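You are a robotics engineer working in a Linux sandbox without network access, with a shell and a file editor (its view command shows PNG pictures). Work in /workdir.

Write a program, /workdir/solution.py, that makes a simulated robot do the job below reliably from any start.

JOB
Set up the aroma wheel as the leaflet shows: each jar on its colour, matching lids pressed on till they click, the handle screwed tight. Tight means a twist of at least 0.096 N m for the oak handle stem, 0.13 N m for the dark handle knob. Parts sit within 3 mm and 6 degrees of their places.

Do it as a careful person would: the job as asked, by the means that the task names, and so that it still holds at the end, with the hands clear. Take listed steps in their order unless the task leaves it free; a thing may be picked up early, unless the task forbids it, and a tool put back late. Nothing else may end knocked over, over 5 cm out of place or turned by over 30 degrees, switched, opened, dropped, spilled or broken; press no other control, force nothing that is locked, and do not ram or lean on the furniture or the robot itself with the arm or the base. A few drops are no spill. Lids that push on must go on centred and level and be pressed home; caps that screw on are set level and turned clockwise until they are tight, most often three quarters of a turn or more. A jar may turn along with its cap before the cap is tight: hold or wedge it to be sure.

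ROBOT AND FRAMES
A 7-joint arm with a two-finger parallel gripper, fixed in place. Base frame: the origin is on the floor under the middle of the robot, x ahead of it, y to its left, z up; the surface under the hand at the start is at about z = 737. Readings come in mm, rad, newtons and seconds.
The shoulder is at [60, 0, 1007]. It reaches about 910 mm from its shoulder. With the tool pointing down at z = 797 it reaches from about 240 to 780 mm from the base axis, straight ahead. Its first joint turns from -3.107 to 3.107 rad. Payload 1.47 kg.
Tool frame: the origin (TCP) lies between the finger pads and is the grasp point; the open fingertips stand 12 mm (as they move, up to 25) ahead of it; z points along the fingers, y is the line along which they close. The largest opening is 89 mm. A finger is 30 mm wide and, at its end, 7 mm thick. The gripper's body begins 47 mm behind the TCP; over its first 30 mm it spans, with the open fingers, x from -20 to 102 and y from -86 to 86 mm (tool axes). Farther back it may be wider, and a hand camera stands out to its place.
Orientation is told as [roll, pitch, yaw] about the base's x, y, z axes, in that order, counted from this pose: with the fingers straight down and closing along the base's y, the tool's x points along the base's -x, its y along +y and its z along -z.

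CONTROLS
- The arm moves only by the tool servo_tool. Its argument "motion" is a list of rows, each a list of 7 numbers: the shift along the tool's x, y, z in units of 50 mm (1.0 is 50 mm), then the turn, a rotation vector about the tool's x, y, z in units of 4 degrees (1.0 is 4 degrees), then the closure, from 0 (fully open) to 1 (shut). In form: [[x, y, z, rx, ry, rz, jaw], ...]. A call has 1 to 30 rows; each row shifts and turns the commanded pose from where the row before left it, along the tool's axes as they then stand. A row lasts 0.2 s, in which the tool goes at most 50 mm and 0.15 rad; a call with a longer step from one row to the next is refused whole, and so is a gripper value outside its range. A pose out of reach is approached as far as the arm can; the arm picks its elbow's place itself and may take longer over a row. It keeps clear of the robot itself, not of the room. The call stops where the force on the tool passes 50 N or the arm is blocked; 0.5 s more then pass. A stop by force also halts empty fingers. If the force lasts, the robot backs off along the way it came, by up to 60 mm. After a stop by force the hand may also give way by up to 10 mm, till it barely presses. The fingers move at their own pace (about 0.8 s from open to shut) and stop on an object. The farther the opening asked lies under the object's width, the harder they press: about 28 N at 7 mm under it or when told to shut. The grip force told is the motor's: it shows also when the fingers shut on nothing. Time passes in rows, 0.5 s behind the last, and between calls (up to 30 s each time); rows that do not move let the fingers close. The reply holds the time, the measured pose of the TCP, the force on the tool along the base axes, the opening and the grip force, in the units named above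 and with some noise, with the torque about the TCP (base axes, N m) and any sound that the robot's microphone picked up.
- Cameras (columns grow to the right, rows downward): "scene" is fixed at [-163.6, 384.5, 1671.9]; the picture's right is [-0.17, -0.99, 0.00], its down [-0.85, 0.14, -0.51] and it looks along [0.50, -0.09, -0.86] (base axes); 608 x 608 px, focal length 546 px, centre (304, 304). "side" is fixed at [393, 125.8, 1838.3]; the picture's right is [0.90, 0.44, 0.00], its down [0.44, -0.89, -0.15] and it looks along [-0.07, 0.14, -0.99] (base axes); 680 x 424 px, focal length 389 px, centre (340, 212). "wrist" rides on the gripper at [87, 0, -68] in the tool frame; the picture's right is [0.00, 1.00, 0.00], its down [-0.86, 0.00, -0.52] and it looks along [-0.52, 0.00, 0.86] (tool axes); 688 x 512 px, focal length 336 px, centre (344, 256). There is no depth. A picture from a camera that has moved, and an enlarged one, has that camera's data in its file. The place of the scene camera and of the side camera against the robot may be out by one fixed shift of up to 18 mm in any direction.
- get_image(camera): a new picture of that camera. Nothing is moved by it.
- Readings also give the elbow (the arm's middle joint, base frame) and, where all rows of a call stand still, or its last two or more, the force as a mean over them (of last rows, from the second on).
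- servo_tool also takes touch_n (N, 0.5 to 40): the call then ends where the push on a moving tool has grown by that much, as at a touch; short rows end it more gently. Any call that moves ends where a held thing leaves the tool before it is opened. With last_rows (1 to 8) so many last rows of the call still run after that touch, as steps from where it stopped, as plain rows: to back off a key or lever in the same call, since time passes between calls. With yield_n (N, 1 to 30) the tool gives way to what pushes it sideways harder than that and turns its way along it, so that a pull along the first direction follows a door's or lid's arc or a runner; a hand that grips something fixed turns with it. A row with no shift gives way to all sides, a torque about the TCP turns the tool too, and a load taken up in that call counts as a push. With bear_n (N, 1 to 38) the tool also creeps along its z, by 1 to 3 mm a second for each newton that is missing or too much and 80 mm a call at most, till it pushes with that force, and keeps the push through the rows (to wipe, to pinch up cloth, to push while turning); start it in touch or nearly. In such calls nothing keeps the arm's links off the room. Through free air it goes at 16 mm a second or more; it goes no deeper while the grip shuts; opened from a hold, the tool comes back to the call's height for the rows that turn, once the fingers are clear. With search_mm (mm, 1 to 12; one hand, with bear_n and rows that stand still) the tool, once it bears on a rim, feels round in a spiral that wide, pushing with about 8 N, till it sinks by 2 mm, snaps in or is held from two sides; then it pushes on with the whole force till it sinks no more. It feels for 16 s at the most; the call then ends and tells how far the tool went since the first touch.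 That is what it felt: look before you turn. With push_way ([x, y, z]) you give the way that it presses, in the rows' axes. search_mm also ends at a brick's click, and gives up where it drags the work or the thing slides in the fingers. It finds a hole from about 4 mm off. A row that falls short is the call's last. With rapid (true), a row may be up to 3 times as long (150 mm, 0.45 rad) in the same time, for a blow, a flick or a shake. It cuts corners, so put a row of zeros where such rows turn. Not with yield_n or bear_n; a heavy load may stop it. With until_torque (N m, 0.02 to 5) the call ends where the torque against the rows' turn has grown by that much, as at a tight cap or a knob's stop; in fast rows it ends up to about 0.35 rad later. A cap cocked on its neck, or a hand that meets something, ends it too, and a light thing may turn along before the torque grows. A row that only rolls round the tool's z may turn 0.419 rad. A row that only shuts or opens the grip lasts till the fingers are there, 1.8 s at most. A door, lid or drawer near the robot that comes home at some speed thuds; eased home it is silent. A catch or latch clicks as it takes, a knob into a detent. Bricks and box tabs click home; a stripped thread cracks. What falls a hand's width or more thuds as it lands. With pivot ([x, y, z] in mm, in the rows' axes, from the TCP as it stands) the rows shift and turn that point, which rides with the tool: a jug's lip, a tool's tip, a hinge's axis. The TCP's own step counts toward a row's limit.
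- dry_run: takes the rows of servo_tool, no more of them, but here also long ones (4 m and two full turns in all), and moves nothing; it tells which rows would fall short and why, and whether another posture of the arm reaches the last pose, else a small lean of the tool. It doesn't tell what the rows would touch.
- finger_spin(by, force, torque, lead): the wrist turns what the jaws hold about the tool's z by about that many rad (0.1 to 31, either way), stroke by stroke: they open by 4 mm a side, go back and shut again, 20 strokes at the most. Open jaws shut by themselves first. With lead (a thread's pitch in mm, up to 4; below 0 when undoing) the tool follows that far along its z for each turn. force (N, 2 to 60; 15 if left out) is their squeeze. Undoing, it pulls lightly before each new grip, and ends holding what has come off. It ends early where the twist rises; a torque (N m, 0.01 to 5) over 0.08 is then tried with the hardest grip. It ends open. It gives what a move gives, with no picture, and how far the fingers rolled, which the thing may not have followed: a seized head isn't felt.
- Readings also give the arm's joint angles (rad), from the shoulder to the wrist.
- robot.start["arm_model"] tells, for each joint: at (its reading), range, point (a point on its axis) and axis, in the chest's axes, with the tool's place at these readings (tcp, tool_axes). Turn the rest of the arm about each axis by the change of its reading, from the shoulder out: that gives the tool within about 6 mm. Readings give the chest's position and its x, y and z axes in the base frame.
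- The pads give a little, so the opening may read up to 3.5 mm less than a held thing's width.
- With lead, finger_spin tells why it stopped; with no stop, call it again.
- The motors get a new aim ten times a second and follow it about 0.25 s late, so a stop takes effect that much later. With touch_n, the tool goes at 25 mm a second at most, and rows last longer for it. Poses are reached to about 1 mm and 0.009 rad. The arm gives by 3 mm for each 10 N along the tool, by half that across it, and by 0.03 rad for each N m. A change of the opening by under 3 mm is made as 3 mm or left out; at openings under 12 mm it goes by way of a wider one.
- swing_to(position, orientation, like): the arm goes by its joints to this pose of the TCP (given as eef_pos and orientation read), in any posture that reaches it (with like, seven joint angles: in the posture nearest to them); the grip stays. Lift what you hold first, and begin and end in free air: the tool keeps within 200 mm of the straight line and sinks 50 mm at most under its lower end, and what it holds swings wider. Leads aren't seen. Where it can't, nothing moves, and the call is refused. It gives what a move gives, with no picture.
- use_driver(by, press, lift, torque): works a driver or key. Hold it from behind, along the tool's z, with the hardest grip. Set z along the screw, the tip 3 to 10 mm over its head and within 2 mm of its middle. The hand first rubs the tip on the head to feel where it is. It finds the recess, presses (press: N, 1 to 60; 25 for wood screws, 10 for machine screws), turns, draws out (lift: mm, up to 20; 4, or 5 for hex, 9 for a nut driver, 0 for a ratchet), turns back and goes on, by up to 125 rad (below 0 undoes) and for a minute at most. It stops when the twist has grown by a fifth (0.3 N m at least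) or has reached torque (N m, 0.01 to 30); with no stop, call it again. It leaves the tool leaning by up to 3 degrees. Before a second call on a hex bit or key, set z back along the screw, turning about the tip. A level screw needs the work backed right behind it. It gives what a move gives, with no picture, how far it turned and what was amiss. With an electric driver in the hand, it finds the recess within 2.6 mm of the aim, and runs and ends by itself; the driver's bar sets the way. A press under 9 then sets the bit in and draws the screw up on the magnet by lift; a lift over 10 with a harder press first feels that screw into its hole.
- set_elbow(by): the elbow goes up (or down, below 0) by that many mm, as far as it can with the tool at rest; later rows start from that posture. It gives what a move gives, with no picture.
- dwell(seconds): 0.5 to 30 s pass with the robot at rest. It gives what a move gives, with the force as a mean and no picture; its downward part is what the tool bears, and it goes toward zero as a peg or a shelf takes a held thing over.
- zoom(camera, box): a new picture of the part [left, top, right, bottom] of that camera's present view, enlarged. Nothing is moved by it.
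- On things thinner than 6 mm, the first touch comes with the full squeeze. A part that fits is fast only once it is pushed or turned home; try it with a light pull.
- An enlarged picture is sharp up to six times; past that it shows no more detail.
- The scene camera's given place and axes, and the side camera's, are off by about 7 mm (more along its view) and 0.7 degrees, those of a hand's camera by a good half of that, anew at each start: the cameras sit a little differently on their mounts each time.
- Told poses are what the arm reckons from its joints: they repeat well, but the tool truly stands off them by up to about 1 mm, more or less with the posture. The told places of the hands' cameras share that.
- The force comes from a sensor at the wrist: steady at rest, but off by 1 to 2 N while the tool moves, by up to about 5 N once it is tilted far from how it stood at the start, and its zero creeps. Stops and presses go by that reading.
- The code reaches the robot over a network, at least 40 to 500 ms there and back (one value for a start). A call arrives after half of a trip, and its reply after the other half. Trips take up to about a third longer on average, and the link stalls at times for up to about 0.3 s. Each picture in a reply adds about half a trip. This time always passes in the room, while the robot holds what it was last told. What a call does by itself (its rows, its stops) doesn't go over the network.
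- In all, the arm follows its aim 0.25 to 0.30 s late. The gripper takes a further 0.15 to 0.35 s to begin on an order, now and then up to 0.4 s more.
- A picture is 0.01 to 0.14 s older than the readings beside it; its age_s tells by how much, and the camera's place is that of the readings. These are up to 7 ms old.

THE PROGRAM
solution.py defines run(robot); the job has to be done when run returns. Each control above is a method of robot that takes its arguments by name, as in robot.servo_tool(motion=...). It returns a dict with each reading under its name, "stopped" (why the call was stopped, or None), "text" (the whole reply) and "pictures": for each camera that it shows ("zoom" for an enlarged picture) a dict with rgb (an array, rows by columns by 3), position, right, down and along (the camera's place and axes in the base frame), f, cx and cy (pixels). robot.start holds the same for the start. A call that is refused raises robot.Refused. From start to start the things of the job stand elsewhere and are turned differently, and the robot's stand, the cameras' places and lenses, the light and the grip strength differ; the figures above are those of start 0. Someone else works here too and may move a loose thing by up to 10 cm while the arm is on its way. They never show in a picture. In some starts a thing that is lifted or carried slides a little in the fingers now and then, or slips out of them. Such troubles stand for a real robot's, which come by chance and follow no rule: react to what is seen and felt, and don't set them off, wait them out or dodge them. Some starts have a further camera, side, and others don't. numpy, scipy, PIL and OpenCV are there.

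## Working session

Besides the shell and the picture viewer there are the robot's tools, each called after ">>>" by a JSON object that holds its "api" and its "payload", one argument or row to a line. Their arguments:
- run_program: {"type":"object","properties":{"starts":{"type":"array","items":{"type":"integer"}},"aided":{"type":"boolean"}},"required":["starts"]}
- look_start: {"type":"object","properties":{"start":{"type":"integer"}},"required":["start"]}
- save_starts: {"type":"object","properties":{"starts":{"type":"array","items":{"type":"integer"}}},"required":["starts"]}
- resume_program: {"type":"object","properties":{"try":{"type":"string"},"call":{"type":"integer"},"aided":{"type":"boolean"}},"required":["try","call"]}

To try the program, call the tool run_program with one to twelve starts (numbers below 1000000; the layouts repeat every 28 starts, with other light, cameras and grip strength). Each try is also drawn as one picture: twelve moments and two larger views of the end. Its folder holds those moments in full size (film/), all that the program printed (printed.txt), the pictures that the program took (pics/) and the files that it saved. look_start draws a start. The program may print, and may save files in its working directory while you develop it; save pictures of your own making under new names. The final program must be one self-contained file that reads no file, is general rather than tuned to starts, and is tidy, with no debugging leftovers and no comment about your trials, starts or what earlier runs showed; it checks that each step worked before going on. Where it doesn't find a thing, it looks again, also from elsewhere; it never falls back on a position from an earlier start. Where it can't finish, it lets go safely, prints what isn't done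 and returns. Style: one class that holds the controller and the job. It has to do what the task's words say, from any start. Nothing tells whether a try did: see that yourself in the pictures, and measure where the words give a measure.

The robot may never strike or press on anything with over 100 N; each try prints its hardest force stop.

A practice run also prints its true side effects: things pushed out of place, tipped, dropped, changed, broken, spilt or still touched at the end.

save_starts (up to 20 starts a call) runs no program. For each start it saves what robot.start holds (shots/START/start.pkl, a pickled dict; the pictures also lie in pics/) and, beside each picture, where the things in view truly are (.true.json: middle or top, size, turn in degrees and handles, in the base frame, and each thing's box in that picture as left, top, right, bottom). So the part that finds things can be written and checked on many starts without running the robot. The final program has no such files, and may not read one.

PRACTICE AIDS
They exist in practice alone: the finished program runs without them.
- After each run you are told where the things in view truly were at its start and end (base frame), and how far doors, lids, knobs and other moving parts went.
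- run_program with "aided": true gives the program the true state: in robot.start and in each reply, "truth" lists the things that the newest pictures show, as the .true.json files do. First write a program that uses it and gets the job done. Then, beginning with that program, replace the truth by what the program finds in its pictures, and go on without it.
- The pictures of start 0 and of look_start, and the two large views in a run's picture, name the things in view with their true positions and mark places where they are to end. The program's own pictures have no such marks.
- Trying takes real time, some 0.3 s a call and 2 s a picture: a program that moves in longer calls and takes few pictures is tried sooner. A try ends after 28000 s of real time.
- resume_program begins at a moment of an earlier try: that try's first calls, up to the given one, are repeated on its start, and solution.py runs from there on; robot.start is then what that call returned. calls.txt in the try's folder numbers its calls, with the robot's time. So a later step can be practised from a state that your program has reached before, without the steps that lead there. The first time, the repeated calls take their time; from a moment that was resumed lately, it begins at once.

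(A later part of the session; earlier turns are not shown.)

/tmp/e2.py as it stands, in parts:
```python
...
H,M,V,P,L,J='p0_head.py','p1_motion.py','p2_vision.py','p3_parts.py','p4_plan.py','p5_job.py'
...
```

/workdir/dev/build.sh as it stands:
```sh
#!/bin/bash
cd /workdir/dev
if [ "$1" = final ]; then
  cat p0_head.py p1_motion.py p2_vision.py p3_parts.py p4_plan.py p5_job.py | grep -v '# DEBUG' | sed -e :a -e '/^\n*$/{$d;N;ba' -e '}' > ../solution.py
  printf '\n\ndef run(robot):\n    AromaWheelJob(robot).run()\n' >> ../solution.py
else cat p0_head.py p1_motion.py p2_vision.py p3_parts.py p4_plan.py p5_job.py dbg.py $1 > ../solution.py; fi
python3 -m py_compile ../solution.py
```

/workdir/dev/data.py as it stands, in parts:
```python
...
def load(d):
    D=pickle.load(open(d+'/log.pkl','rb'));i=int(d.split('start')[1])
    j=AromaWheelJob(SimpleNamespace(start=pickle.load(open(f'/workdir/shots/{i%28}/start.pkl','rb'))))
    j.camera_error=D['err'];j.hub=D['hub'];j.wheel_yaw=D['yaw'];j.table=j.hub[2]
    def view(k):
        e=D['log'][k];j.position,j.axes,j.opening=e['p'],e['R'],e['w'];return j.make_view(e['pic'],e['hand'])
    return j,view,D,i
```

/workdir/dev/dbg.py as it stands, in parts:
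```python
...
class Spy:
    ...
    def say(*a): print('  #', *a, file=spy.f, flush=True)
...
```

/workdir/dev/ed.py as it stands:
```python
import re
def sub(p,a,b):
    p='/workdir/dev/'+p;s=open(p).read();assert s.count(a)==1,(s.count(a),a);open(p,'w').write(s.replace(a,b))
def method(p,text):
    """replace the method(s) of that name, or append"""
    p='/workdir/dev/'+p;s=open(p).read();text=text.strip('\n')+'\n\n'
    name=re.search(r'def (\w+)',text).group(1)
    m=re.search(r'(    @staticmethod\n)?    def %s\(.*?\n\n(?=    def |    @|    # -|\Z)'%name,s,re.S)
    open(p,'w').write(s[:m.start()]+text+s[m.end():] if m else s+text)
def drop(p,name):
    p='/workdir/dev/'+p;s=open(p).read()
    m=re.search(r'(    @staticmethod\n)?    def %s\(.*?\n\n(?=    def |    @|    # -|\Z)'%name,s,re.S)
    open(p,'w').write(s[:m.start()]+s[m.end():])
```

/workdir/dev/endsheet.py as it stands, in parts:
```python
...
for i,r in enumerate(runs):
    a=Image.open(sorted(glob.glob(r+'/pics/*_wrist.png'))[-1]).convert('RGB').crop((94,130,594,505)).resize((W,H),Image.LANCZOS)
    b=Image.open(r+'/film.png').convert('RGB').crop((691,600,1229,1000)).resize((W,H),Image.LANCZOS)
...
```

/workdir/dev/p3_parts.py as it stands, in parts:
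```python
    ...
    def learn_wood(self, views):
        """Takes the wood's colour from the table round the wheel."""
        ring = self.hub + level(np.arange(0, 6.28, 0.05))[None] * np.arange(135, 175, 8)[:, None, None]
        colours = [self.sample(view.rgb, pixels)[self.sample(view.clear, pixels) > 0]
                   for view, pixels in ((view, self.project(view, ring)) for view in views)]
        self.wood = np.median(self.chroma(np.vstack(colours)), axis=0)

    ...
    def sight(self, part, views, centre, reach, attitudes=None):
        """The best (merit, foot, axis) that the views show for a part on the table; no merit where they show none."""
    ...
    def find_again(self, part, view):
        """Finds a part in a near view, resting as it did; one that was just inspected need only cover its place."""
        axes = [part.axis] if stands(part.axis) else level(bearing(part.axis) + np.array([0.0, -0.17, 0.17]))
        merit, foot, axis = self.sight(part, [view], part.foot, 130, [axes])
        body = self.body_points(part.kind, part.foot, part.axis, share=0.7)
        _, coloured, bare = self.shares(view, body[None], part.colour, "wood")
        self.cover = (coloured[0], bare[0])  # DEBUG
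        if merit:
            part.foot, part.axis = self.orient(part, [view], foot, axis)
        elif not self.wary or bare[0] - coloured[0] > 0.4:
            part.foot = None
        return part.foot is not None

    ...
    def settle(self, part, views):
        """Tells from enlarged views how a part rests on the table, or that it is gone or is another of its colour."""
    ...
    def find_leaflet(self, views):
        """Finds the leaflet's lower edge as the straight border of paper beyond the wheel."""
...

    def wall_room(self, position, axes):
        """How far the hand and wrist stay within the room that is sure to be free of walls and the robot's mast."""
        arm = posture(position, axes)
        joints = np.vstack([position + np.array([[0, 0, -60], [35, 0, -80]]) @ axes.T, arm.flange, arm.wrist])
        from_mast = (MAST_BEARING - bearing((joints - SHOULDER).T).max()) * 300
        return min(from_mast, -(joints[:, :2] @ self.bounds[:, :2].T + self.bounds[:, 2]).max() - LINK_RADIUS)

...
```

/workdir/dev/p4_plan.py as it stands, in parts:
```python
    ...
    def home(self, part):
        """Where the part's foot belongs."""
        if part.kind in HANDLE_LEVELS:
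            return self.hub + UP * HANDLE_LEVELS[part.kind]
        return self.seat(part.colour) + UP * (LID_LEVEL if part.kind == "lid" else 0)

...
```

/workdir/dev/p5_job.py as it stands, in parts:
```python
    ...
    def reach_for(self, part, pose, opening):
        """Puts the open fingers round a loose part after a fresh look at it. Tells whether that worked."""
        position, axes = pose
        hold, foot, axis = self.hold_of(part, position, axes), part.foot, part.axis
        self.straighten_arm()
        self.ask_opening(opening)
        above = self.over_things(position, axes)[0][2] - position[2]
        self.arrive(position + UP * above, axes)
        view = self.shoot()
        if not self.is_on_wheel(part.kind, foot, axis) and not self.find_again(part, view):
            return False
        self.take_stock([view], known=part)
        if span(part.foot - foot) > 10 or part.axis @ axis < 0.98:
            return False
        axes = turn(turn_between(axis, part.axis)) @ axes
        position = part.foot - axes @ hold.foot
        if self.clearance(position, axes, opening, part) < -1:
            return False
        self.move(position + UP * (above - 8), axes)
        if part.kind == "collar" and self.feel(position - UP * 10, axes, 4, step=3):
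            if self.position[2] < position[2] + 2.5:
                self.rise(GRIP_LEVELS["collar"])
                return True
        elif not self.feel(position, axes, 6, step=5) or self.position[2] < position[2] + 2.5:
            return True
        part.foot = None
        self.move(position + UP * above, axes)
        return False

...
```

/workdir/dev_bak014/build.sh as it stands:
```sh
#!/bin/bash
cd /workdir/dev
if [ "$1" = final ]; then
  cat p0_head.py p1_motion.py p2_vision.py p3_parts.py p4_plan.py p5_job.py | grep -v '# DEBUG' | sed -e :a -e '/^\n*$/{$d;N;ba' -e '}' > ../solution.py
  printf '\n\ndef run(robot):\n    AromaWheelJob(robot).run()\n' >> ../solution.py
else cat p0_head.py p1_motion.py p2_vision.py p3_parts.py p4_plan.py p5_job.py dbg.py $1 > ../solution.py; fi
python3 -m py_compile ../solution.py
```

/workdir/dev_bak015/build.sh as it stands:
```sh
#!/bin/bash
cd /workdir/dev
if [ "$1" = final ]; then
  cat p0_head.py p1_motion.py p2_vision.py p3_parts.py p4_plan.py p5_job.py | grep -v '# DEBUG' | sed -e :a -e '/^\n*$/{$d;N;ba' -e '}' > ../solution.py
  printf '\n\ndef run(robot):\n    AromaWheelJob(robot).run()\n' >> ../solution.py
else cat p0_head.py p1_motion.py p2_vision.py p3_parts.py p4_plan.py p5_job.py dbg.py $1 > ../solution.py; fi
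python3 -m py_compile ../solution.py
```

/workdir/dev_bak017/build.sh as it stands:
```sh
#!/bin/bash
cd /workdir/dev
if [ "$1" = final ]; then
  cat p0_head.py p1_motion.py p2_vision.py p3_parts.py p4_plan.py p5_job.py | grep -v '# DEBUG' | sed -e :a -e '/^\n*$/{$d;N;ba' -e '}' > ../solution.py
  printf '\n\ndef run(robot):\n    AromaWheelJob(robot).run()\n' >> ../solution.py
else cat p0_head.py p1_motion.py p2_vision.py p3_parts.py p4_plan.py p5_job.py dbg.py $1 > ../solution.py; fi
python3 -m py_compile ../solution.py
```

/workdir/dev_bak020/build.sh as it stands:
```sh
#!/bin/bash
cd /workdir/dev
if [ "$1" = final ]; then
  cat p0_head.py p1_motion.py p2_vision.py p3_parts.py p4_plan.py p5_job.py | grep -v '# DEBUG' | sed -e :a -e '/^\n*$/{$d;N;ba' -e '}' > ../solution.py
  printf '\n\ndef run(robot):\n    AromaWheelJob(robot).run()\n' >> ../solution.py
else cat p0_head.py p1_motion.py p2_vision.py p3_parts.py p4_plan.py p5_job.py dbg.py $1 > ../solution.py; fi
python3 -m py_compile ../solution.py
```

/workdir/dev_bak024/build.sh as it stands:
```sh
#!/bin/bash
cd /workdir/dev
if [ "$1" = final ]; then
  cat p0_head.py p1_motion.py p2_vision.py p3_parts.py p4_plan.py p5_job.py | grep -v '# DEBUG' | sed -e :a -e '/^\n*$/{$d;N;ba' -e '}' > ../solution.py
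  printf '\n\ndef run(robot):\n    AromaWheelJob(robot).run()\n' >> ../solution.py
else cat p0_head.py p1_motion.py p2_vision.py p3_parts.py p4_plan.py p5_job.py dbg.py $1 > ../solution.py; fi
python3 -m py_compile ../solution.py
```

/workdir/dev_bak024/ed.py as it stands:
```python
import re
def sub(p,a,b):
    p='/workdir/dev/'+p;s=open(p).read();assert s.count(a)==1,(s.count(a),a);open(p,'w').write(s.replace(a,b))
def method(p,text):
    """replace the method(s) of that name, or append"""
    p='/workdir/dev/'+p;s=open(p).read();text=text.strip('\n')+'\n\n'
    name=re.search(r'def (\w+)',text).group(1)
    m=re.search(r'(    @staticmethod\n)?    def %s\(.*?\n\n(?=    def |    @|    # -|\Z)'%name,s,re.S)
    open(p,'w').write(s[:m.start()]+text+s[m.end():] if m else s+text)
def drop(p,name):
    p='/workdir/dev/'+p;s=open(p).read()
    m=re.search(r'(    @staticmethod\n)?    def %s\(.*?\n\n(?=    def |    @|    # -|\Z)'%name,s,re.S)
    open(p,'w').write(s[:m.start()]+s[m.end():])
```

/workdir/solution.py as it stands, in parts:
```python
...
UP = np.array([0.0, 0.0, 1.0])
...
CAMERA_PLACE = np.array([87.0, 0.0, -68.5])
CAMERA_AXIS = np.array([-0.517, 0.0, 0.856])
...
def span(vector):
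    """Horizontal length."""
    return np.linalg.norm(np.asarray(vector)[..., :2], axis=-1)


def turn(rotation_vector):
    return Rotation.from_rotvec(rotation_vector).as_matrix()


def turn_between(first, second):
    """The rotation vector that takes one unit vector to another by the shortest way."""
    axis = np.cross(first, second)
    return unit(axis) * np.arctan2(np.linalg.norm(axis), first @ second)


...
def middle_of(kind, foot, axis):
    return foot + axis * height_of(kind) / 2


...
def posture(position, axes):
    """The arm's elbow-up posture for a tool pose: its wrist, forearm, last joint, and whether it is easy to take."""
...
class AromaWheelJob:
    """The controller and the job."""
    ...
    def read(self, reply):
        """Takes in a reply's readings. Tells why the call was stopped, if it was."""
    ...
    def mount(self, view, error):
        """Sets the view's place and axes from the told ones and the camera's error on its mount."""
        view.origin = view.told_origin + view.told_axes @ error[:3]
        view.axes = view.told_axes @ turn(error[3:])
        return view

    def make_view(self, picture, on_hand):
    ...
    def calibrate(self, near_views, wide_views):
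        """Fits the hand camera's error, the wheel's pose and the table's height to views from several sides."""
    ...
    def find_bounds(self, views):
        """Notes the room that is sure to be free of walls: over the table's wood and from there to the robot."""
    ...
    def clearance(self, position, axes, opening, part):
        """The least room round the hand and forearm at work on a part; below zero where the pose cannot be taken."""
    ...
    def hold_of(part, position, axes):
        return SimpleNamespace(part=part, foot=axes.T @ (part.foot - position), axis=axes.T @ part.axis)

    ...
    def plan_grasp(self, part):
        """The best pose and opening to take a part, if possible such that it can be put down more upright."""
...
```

View /tmp/m.png

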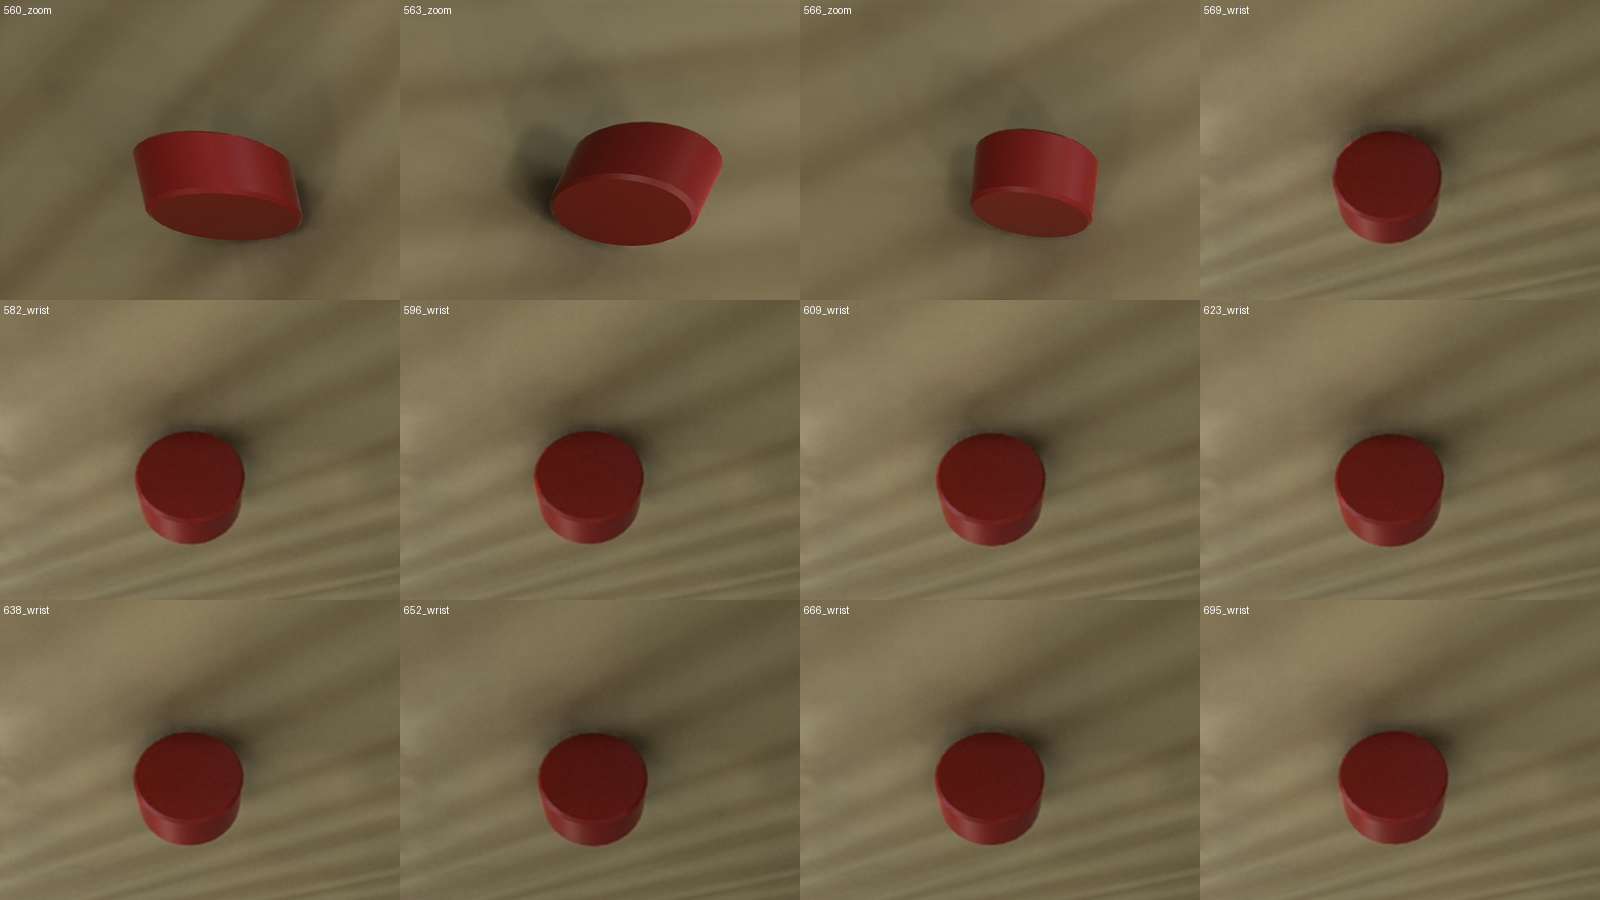

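```bash
cd /workdir && dev/build.sh && cat > dev/t211.py <<'E'
from rl import *
import json
d='/workdir/runs/030_start211/pics/'
class Rb: start=dict(eef_pos=[400,200,1040],orientation=[0,0,0],width=14,contact_force=[0,0,0])
j=AromaWheelJob(Rb); j.say=lambda *a:None
def view(n,opening=14):
    f=glob.glob(d+'%03d_*.png'%n)[0]; p=json.load(open(f[:-3]+'json')); p['rgb']=cv2.imread(f)[...,::-1]
    C=np.column_stack([p['right'],p['down'],p['along']]); L=np.column_stack([[0,1,0],[-.856,0,-.517],CAMERA_AXIS])
    j.axes=C@L.T; j.position=np.array(p['position'])-j.axes@CAMERA_PLACE; j.opening=opening
    return j.make_view(p,True)
ns=sorted(int(os.path.basename(f)[:3]) for f in glob.glob(d+'*_wrist.png'))
j.hub=np.array([486,265,745.]); j.table=745.
near=[view(n,88) for n in ns[2:6]]; wide=[view(n) for n in ns[6:16]]
print(j.calibrate(near,wide[:-2]),j.hub); j.learn_wood(near)
for v in wide: j.mount(v,j.camera_error)
j.find_leaflet(wide)
p=j.parts[-1]; j.parts=[p]; j.wary=True
zs=sorted(int(os.path.basename(f)[:3]) for f in glob.glob(d+'*_zoom.png'))
m,p.foot,p.axis=j.sight(p,[view(559),view(562),view(565)],np.array([800,180,750.]),200)
for n in (569,582,596,609,623,638,652,666,679,695):
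    j.settle(p,[view(z) for z in [z for z in zs if z<n][-3:]]); f,a=p.foot,p.axis
    ok=j.find_again(p,view(n,48))
    print(n,'inspected',f,a,'| near',ok,p.foot,p.axis,'dot %.3f'%(a@p.axis),'middle moved %.1f'%span(middle_of('lid',f,a)-middle_of('lid',p.foot,p.axis)))
E
cd dev && python3 t211.py; grep -n -A16 "def find_again" p3_parts.py; cp final_030.txt ../solution.py
```

```text
True [485.71 265.67 746.08]
569 inspected [821.54 183.03 763.08] [-0.99 -0.11  0.  ] | near True [820.95 183.43 763.08] [-0.99 -0.14  0.  ] dot 0.999 middle moved 0.6
582 inspected [821.49 183.05 763.08] [-0.99 -0.11  0.  ] | near True [821.4  183.24 763.08] [-0.99 -0.15  0.  ] dot 0.999 middle moved 0.1
596 inspected [821.86 183.06 763.08] [-0.99 -0.11 -0.  ] | near True [820.97 182.88 763.08] [-1.   -0.07  0.  ] dot 0.999 middle moved 0.9
609 inspected [821.49 182.9  763.08] [-0.99 -0.11  0.  ] | near True [820.74 183.32 763.08] [-0.98 -0.18  0.  ] dot 0.998 middle moved 0.7
623 inspected [821.5  183.16 763.08] [-0.99 -0.11  0.  ] | near True [820.97 183.46 763.08] [-0.98 -0.19  0.  ] dot 0.996 middle moved 0.6
638 inspected [821.62 183.17 763.08] [-0.99 -0.11  0.  ] | near True [820.78 183.3  763.08] [-0.99 -0.16  0.  ] dot 0.999 middle moved 0.8
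652 inspected [821.57 182.69 763.08] [-0.99 -0.11  0.  ] | near True [820.85 183.32 763.08] [-0.99 -0.16  0.  ] dot 0.999 middle moved 0.7
666 inspected [821.57 183.13 763.08] [-0.99 -0.11  0.  ] | near True [820.68 183.59 763.08] [-0.98 -0.18  0.  ] dot 0.998 middle moved 0.8
679 inspected [821.84 183.   763.08] [-0.99 -0.11 -0.  ] | near True [820.82 183.64 763.08] [-0.98 -0.19  0.  ] dot 0.997 middle moved 0.9
695 inspected [821.87 182.8  763.08] [-0.99 -0.12 -0.  ] | near True [820.97 183.57 763.08] [-0.98 -0.19  0.  ] dot 0.998 middle moved 0.8
241:    def find_again(self, part, view):
242-        """Finds a part in a near view, resting as it did; one that was just inspected need only cover its place."""
243-        axes = [part.axis] if stands(part.axis) else level(bearing(part.axis) + np.array([0.0, -0.17, 0.17]))
244-        merit, foot, axis = self.sight(part, [view], part.foot, 130, [axes])
245-        body = self.body_points(part.kind, part.foot, part.axis, share=0.7)
246-        _, coloured, bare = self.shares(view, body[None], part.colour, "wood")
247-        self.cover = (coloured[0], bare[0])  # DEBUG
248-        if merit:
249-            part.foot, part.axis = self.orient(part, [view], foot, axis)
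250-        elif not self.wary or bare[0] - coloured[0] > 0.4:
251-            part.foot = None
252-        return part.foot is not None
253-
254-    def resting_pose(self, part, views, middle):
255-        """The best (merit, foot, axis) that enlarged views show for a part on the table at about that place."""
256-        kind, best = part.kind, (0.0, None, None)
257-        for axis in sum(resting_axes(kind), []):
```

```bash
cd /workdir && dev/build.sh && cd dev && python3 - <<'E'
s=open('t211.py').read()
s=s[:s.index('for n in (569')]+'''j.find_bounds(wide)
pl=[(296,401),(290,236),(161,407),(392,645),(855,229),(575,-24),(632,16)]
j.work_area=cv2.convexHull(np.array(pl,dtype=np.float32))
for n in (569,582,596,609,623,638,652,666,679,695):
    j.settle(p,[view(z) for z in [z for z in zs if z<n][-3:]]); f,a=p.foot,p.axis
    (pos,ax),op=j.plan_grasp(p); hold=j.hold_of(p,pos,ax)
    def st(pos,ax): 
        A,B=posture(pos,ax),posture(pos+UP*70,ax); return 'stretch %.1f roll %.2f easy %s/%s room %.1f'%(A.stretch,A.roll,A.easy,B.easy,j.clearance(pos,ax,op,p))
    s0=st(pos,ax)
    j.find_again(p,view(n,48)); ax2=turn(turn_between(a,p.axis))@ax
    print(n,s0,'|',st(p.foot-ax2@hold.foot,ax2))
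'''
open('t211.py','w').write(s)
E
python3 t211.py; cp final_030.txt ../solution.py; grep -n "clearance(" p*.py | cut -c1-170
```

```text
True [485.71 265.67 746.08]
569 stretch 564.1 roll 2.72 easy True/True room 18.4 | stretch 561.1 roll 2.84 easy False/False room -100.0
582 stretch 563.7 roll 2.73 easy True/True room 18.4 | stretch 561.0 roll 2.85 easy False/False room -100.0
596 stretch 564.3 roll 2.72 easy True/True room 18.4 | stretch 566.1 roll 2.60 easy True/True room 18.4
609 stretch 564.0 roll 2.72 easy True/True room 18.4 | stretch 558.4 roll 2.95 easy False/False room -100.0
623 stretch 564.1 roll 2.72 easy True/True room 18.4 | stretch 557.6 roll 3.00 easy False/False room -100.0
638 stretch 564.2 roll 2.72 easy True/True room 18.4 | stretch 560.0 roll 2.88 easy False/False room -100.0
652 stretch 563.7 roll 2.73 easy True/True room 18.4 | stretch 560.0 roll 2.88 easy False/False room -100.0
666 stretch 563.8 roll 2.73 easy True/True room 18.4 | stretch 558.1 roll 2.96 easy False/False room -100.0
679 stretch 564.0 roll 2.73 easy True/True room 18.4 | stretch 557.7 roll 2.99 easy False/False room -100.0
695 stretch 563.3 roll 2.76 easy True/True room 18.4 | stretch 557.8 roll 2.99 easy False/False room -100.0
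p4_plan.py:188:    def clearance(self, position, axes, opening, part):
p4_plan.py:217:                    room = min(self.clearance(*pose, width + gap, part), gap / 2 + 1)
p4_plan.py:250:                room = -np.inf if position is None else self.clearance(position, axes, opening, part)
p4_plan.py:287:        return any(position is not None and self.clearance(position, axes, 2 * radius_of(part.kind) + 14, part) > 5
p4_plan.py:301:                room = min(self.clearance(position, axes, breadth(kind, axis, axes[:, 1]) + 20, hold.part),
p5_job.py:19:        if self.clearance(position, axes, opening, part) < -1:
p5_job.py:101:        if self.clearance(foot - righted @ self.held.foot, righted, self.opening + 20, part) > 0:
```

```bash
cd /workdir/dev && python3 - <<'E'
from ed import sub
sub('p5_job.py','''        axes = turn(turn_between(axis, part.axis)) @ axes
        position = part.foot - axes @ hold.foot
        if self.clearance(position, axes, opening, part) < -1:
            return False
''','''        turned = turn(turn_between(axis, part.axis)) @ axes
        moved = span(middle_of(part.kind, part.foot, part.axis) - middle_of(part.kind, foot, axis))
        if self.clearance(part.foot - turned @ hold.foot, turned, opening, part) > -1:
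            position, axes = part.foot - turned @ hold.foot, turned
        elif moved < 2.5 and self.clearance(position, axes, opening, part) > -1:
            part.foot, part.axis = foot, axis
        else:
            return False
''')
s=open('t211.py').read()
s=s[:s.index('for n in (569')]+'''
L=lambda a:np.asarray(a).tolist()
open('x5.py','w').write(f"""
def _survey(s):
    s.camera_error=np.array({L(j.camera_error)}); s.hub=np.array({L(j.hub)}); s.table=s.hub[2]; s.wheel_yaw={float(j.wheel_yaw)}
    s.wood=np.array({L(j.wood)},dtype=np.float32); s.leaflet=tuple(np.array({L(j.leaflet)})); s.bounds=np.array({L(j.bounds)})
    s.work_area=np.array({L(j.work_area)},dtype=np.float32)
    s.parts=s.parts[:11]+s.parts[-1:]
    for p in s.parts[:11]:
        p.fitted=True; p.foot=s.home(p)
        if p.kind=='jar': p.kind='closed jar'
    s.parts[-1].foot=np.array({L(p.foot)}); s.parts[-1].axis=np.array({L(p.axis)})
AromaWheelJob.survey=_survey
""")
'''
open('t211b.py','w').write(s)
E
./build.sh && python3 t211b.py && ./build.sh x5.py && sed -n 3,40p p5_job.py
```

```text
True [485.71 265.67 746.08]
    def reach_for(self, part, pose, opening):
        """Puts the open fingers round a loose part after a fresh look at it. Tells whether that worked."""
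        position, axes = pose
        hold, foot, axis = self.hold_of(part, position, axes), part.foot, part.axis
        self.straighten_arm()
        self.ask_opening(opening)
        above = self.over_things(position, axes)[0][2] - position[2]
        self.arrive(position + UP * above, axes)
        view = self.shoot()
        if not self.is_on_wheel(part.kind, foot, axis) and not self.find_again(part, view):
            return False
        self.take_stock([view], known=part)
        if span(part.foot - foot) > 10 or part.axis @ axis < 0.98:
            return False
        turned = turn(turn_between(axis, part.axis)) @ axes
        moved = span(middle_of(part.kind, part.foot, part.axis) - middle_of(part.kind, foot, axis))
        if self.clearance(part.foot - turned @ hold.foot, turned, opening, part) > -1:
            position, axes = part.foot - turned @ hold.foot, turned
        elif moved < 2.5 and self.clearance(position, axes, opening, part) > -1:
            part.foot, part.axis = foot, axis
        else:
            return False
        self.move(position + UP * (above - 8), axes)
        if part.kind == "collar" and self.feel(position - UP * 10, axes, 4, step=3):
            if self.position[2] < position[2] + 2.5:
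                self.rise(GRIP_LEVELS["collar"])
                return True
        elif not self.feel(position, axes, 6, step=5) or self.position[2] < position[2] + 2.5:
            return True
        part.foot = None
        self.move(position + UP * above, axes)
        return False

    def pick(self, part):
        """Takes a loose part and measures how it sits in the fingers."""
        for _ in range(6):
            self.wary |= part.foot is None or part.axis[2] < 0.97
            if part.foot is None:
```

>>> {"api": "resume_program", "payload": {
  "try": "030_start211",
  "call": 525,
  "aided": true
}}

```text
start 211: the program ran to its end; ended at 1370 s after 32 calls; force stops 0; side effects: none; picture: runs/031_start211/film.png
truly, at the start (base frame, mm): aroma wheel middle [486.0, 265.0, 764.0], turned -47.0 degrees; lemon aroma jar middle [296.0, 401.0, 771.0], turned -103.0 degrees; apple aroma jar middle [290.0, 236.0, 771.0], turned 164.0 degrees; peach aroma jar middle [161.0, 407.0, 771.0], turned 17.0 degrees; rose aroma jar middle [459.0, 447.0, 771.0], turned 39.0 degrees; cherry aroma jar middle [265.0, 302.0, 771.0], turned 138.0 degrees; plum aroma jar middle [392.0, 645.0, 771.0], turned -124.0 degrees; violet aroma jar middle [191.0, 344.0, 771.0], turned 52.0 degrees; vanilla aroma jar middle [286.0, 476.0, 771.0], turned -104.0 degrees; brass collar middle [681.0, 212.0, 750.0], turned -74.0 degrees; yellow jar lid middle [632.0, 16.0, 754.0], turned 50.0 degrees; green jar lid middle [674.0, 83.0, 754.0], turned -163.0 degrees; orange jar lid middle [855.0, 229.0, 754.0], turned -39.0 degrees; pink jar lid middle [511.0, 74.0, 754.0], turned 93.0 degrees; red jar lid middle [796.0, 181.0, 754.0], turned -105.0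 degrees; purple jar lid middle [575.0, -24.0, 754.0], turned -16.0 degrees
truly, at the end (base frame, mm): aroma wheel middle [486.0, 265.0, 764.0], turned -47.0 degrees; lemon aroma jar middle [525.0, 65.0, 771.0], turned 66.0 degrees; apple aroma jar middle [511.0, 198.0, 790.0], turned 49.0 degrees; peach aroma jar middle [552.0, 235.0, 790.0], turned -87.0 degrees; rose aroma jar middle [552.0, 290.0, 790.0], turned 9.0 degrees; cherry aroma jar middle [516.0, 330.0, 790.0], turned 148.0 degrees; plum aroma jar middle [461.0, 333.0, 790.0], turned -79.0 degrees; violet aroma jar middle [421.0, 296.0, 790.0], turned 137.0 degrees; vanilla aroma jar middle [419.0, 241.0, 790.0], turned 19.0 degrees; brass collar middle [486.0, 266.0, 849.0], turned -69.0 degrees; yellow jar lid middle [525.0, 65.0, 796.0], turned -96.0 degrees; green jar lid middle [511.0, 198.0, 815.0], turned 119.0 degrees; orange jar lid middle [552.0, 235.0, 815.0], turned -79.0 degrees; pink jar lid middle [552.0, 290.0, 815.0], turned 104.0 degrees; red jar lid middle [813.0, 182.0, 763.0], turned -84.0 degrees; purple jar lid middle [461.0, 333.0, 815.0], turned 96.0 degrees
30  Giving up: 'oak'
32  Not fitted: yellow jar, red lid
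32  real s 60
```

```bash
cd /workdir && head -8 runs/031_start211/trace.txt | cut -c1-170; tail -12 runs/031_start211/trace.txt | cut -c1-130; cat >> dev/x5.py <<'E'
_fit=AromaWheelJob.fit
AromaWheelJob.fit=lambda s,p: s.say('skip',p.name) if p.fitted else _fit(s,p)
E
dev/build.sh x5.py
```

```text
1 arrive>travel>go_through  motio=14 1313.8 [456.0,200.8,868.0] [0.1,-0.6,0.4] [0.1,0.01,0.02] 42.0 0.1 [0.3,0.2,-0.0,0.8,-0.1] 
2 pick>reach_for>shoot get_image  
3 reach_for>move>go_through  motio=2 1315.8 [455.8,200.5,860.0] [-0.2,-0.5,0.4] [0.1,-0.03,0.02] 42.0 0.0 [0.3,0.2,-0.0,0.8,-0.1] 
4 pick>reach_for>feel  motio=9 touch=6 1318.6 [456.3,200.8,820.0] [0.1,-0.3,0.5] [0.06,0.01,0.02] 42.0 0.1 [0.3,0.2,-0.0,0.7,-0.1] 
5 make_room>pick>grip  motio=1 1320.2 [455.9,200.7,819.6] [-0.2,-0.7,0.5] [0.17,-0.02,0.01] 33.2 24.8 [0.3,0.2,-0.1,0.7,-0.1] 
6 make_room>pick>shoot get_image  
7 pick>view_of_held>magnify zoom  
  # gripped yellow jar [-0.8   0.04  0.  ] 0.61
24 look_over>look_at>shoot get_image  
25 look_at>travel>go_through  motio=8 1357.7 [408.3,240.2,973.7] [0.0,-0.5,-0.3] [0.08,0.0,0.05] 14.0 0.0 [0.4,0.2,0.2,0.5,-0.1] 
26 look_over>look_at>shoot get_image  
27 look_at>travel>go_through  motio=8 1360.9 [282.9,282.1,975.0] [0.0,-0.4,0.0] [0.06,0.01,0.03] 14.0 0.1 [0.7,0.2,0.2,0.6,-0.2] 
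28 look_over>look_at>shoot get_image  
29 look_at>travel>go_through  motio=9 1364.3 [328.6,437.2,974.1] [-0.2,-0.5,-0.1] [0.09,-0.02,0.03] 14.0 0.0 [0.7,0.4,0.1,0.4,-0.1
30 look_over>look_at>shoot get_image  
  # PRINT Giving up: 'oak'
31 stand_clear>travel>go_through  motio=9 1367.8 [285.2,365.5,1076.3] [-0.1,-0.7,0.3] [0.1,-0.01,0.01] 14.0 0.1 [0.6,0.3,0.1,1.4,-
32 persist>stand_clear>grip  motio=1 1369.8 [285.2,365.6,1076.2] [-0.1,-0.6,0.5] [0.1,-0.01,0.02] 88.5 0.0 [0.6,0.3,0.1,1.4,-0.1] 
  # PRINT Not fitted: yellow jar, red lid
  # PRINT real s 60
```

>>> {"api": "resume_program", "payload": {
  "try": "030_start211",
  "call": 525,
  "aided": true
}}

```text
start 211: the program ran to its end; ended at 1470 s after 84 calls; force stops 0; side effects: none; picture: runs/032_start211/film.png
truly, at the start (base frame, mm): aroma wheel middle [486.0, 265.0, 764.0], turned -47.0 degrees; lemon aroma jar middle [296.0, 401.0, 771.0], turned -103.0 degrees; apple aroma jar middle [290.0, 236.0, 771.0], turned 164.0 degrees; peach aroma jar middle [161.0, 407.0, 771.0], turned 17.0 degrees; rose aroma jar middle [459.0, 447.0, 771.0], turned 39.0 degrees; cherry aroma jar middle [265.0, 302.0, 771.0], turned 138.0 degrees; plum aroma jar middle [392.0, 645.0, 771.0], turned -124.0 degrees; violet aroma jar middle [191.0, 344.0, 771.0], turned 52.0 degrees; vanilla aroma jar middle [286.0, 476.0, 771.0], turned -104.0 degrees; brass collar middle [681.0, 212.0, 750.0], turned -74.0 degrees; yellow jar lid middle [632.0, 16.0, 754.0], turned 50.0 degrees; green jar lid middle [674.0, 83.0, 754.0], turned -163.0 degrees; orange jar lid middle [855.0, 229.0, 754.0], turned -39.0 degrees; pink jar lid middle [511.0, 74.0, 754.0], turned 93.0 degrees; red jar lid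 middle [796.0, 181.0, 754.0], turned -105.0 degrees; purple jar lid middle [575.0, -24.0, 754.0], turned -16.0 degrees
truly, at the end (base frame, mm): aroma wheel middle [486.0, 265.0, 764.0], turned -47.0 degrees; lemon aroma jar middle [455.0, 200.0, 790.0], turned 94.0 degrees; apple aroma jar middle [511.0, 198.0, 790.0], turned 49.0 degrees; peach aroma jar middle [552.0, 235.0, 790.0], turned -87.0 degrees; rose aroma jar middle [552.0, 290.0, 790.0], turned 9.0 degrees; cherry aroma jar middle [516.0, 331.0, 790.0], turned 148.0 degrees; plum aroma jar middle [461.0, 333.0, 790.0], turned -79.0 degrees; violet aroma jar middle [421.0, 296.0, 790.0], turned 137.0 degrees; vanilla aroma jar middle [419.0, 241.0, 790.0], turned 19.0 degrees; brass collar middle [486.0, 266.0, 849.0], turned -69.0 degrees; yellow jar lid middle [455.0, 200.0, 815.0], turned -68.0 degrees; green jar lid middle [511.0, 198.0, 815.0], turned 119.0 degrees; orange jar lid middle [552.0, 235.0, 815.0], turned -79.0 degrees; pink jar lid middle [552.0, 290.0, 815.0], turned 104.0 degrees; red jar lid middle [516.0, 331.0, 815.0], turned -157.0 degrees; purple jar lid middle [461.0, 333.0, 815.0], turned 96.0 degrees
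84  The aroma wheel is set up.
84  real s 137
```

```bash
cd /workdir && grep -E "# (settle|find|gripped|PRINT)|click|snap" runs/032_start211/trace.txt | cut -c1-190; dev/build.sh final && diff dev/final_030.txt solution.py; awk 'length>120' solution.py | wc -l; grep -c "DEBUG\|truth\|self.say\|_survey" solution.py; cp solution.py dev/final_033.txt
```

```text
  # settle red lid [821.83 183.36 763.08] [-0.99 -0.11 -0.  ] | 2.80/1.00[0.99 0.11 0.  ]lid 2.77/1.00[-0.99 -0.11  0.  ]lid 1.44/0.83[-0.9   0.44  0.  ]lid [np.float64(-0.39), 0.02, np.floa
  # find red lid True 1.00 0.69 [820.61 183.55 763.08] [-0.99 -0.15  0.  ] [np.float64(0.84), 0.03] [1. 0.]
  # gripped red lid [ 1.7  -1.01 -1.18] 0.60
  # settle red lid [705.32 134.58 763.08] [ 0.25 -0.97  0.  ] | 2.74/1.00[ 0.25 -0.97  0.  ]lid 2.71/1.00[-0.25  0.97  0.  ]lid 1.38/0.76[-0.83  0.55  0.  ]lid [np.float64(0.45), 0.02, np.fl
  # find red lid True 1.00 0.71 [705.95 134.08 763.08] [ 0.25 -0.97  0.  ] [np.float64(0.84), 0.03] [1. 0.]
  # gripped red lid [ 1.12  0.63 -0.79] 0.51
  # settle red lid [706.59 126.29 746.08] [0. 0. 1.] | 2.57/1.00[0. 0. 1.]lid 1.38/0.63[-0.58 -0.81  0.  ]lid 1.37/0.65[ 0.76 -0.65  0.  ]lid [np.float64(0.75), 0.01, np.float64(0.76), 0.01,
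  # find red lid True 1.00 0.79 [706.34 126.29 746.08]  [np.float64(0.86), 0.01] [1. 0.]
  # gripped red lid [ 0.27 -0.07  0.  ] 0.80
81 <lambda>>fit>press  motio=3 1463.2 [517.1,331.7,847.4] [-2.8,-3.2,14.2] [-0.1,0.11,0.01] 0.0 21.2 [0.4,0.2,-0.1,0.9,-0.4] heard: snap
  # PRINT The aroma wheel is set up.
  # PRINT real s 137
1336,1338c1336,1342
<         axes = turn(turn_between(axis, part.axis)) @ axes
<         position = part.foot - axes @ hold.foot
<         if self.clearance(position, axes, opening, part) < -1:
---
>         turned = turn(turn_between(axis, part.axis)) @ axes
>         moved = span(middle_of(part.kind, part.foot, part.axis) - middle_of(part.kind, foot, axis))
>         if self.clearance(part.foot - turned @ hold.foot, turned, opening, part) > -1:
>             position, axes = part.foot - turned @ hold.foot, turned
>         elif moved < 2.5 and self.clearance(position, axes, opening, part) > -1:
>             part.foot, part.axis = foot, axis
>         else:
0
0
```

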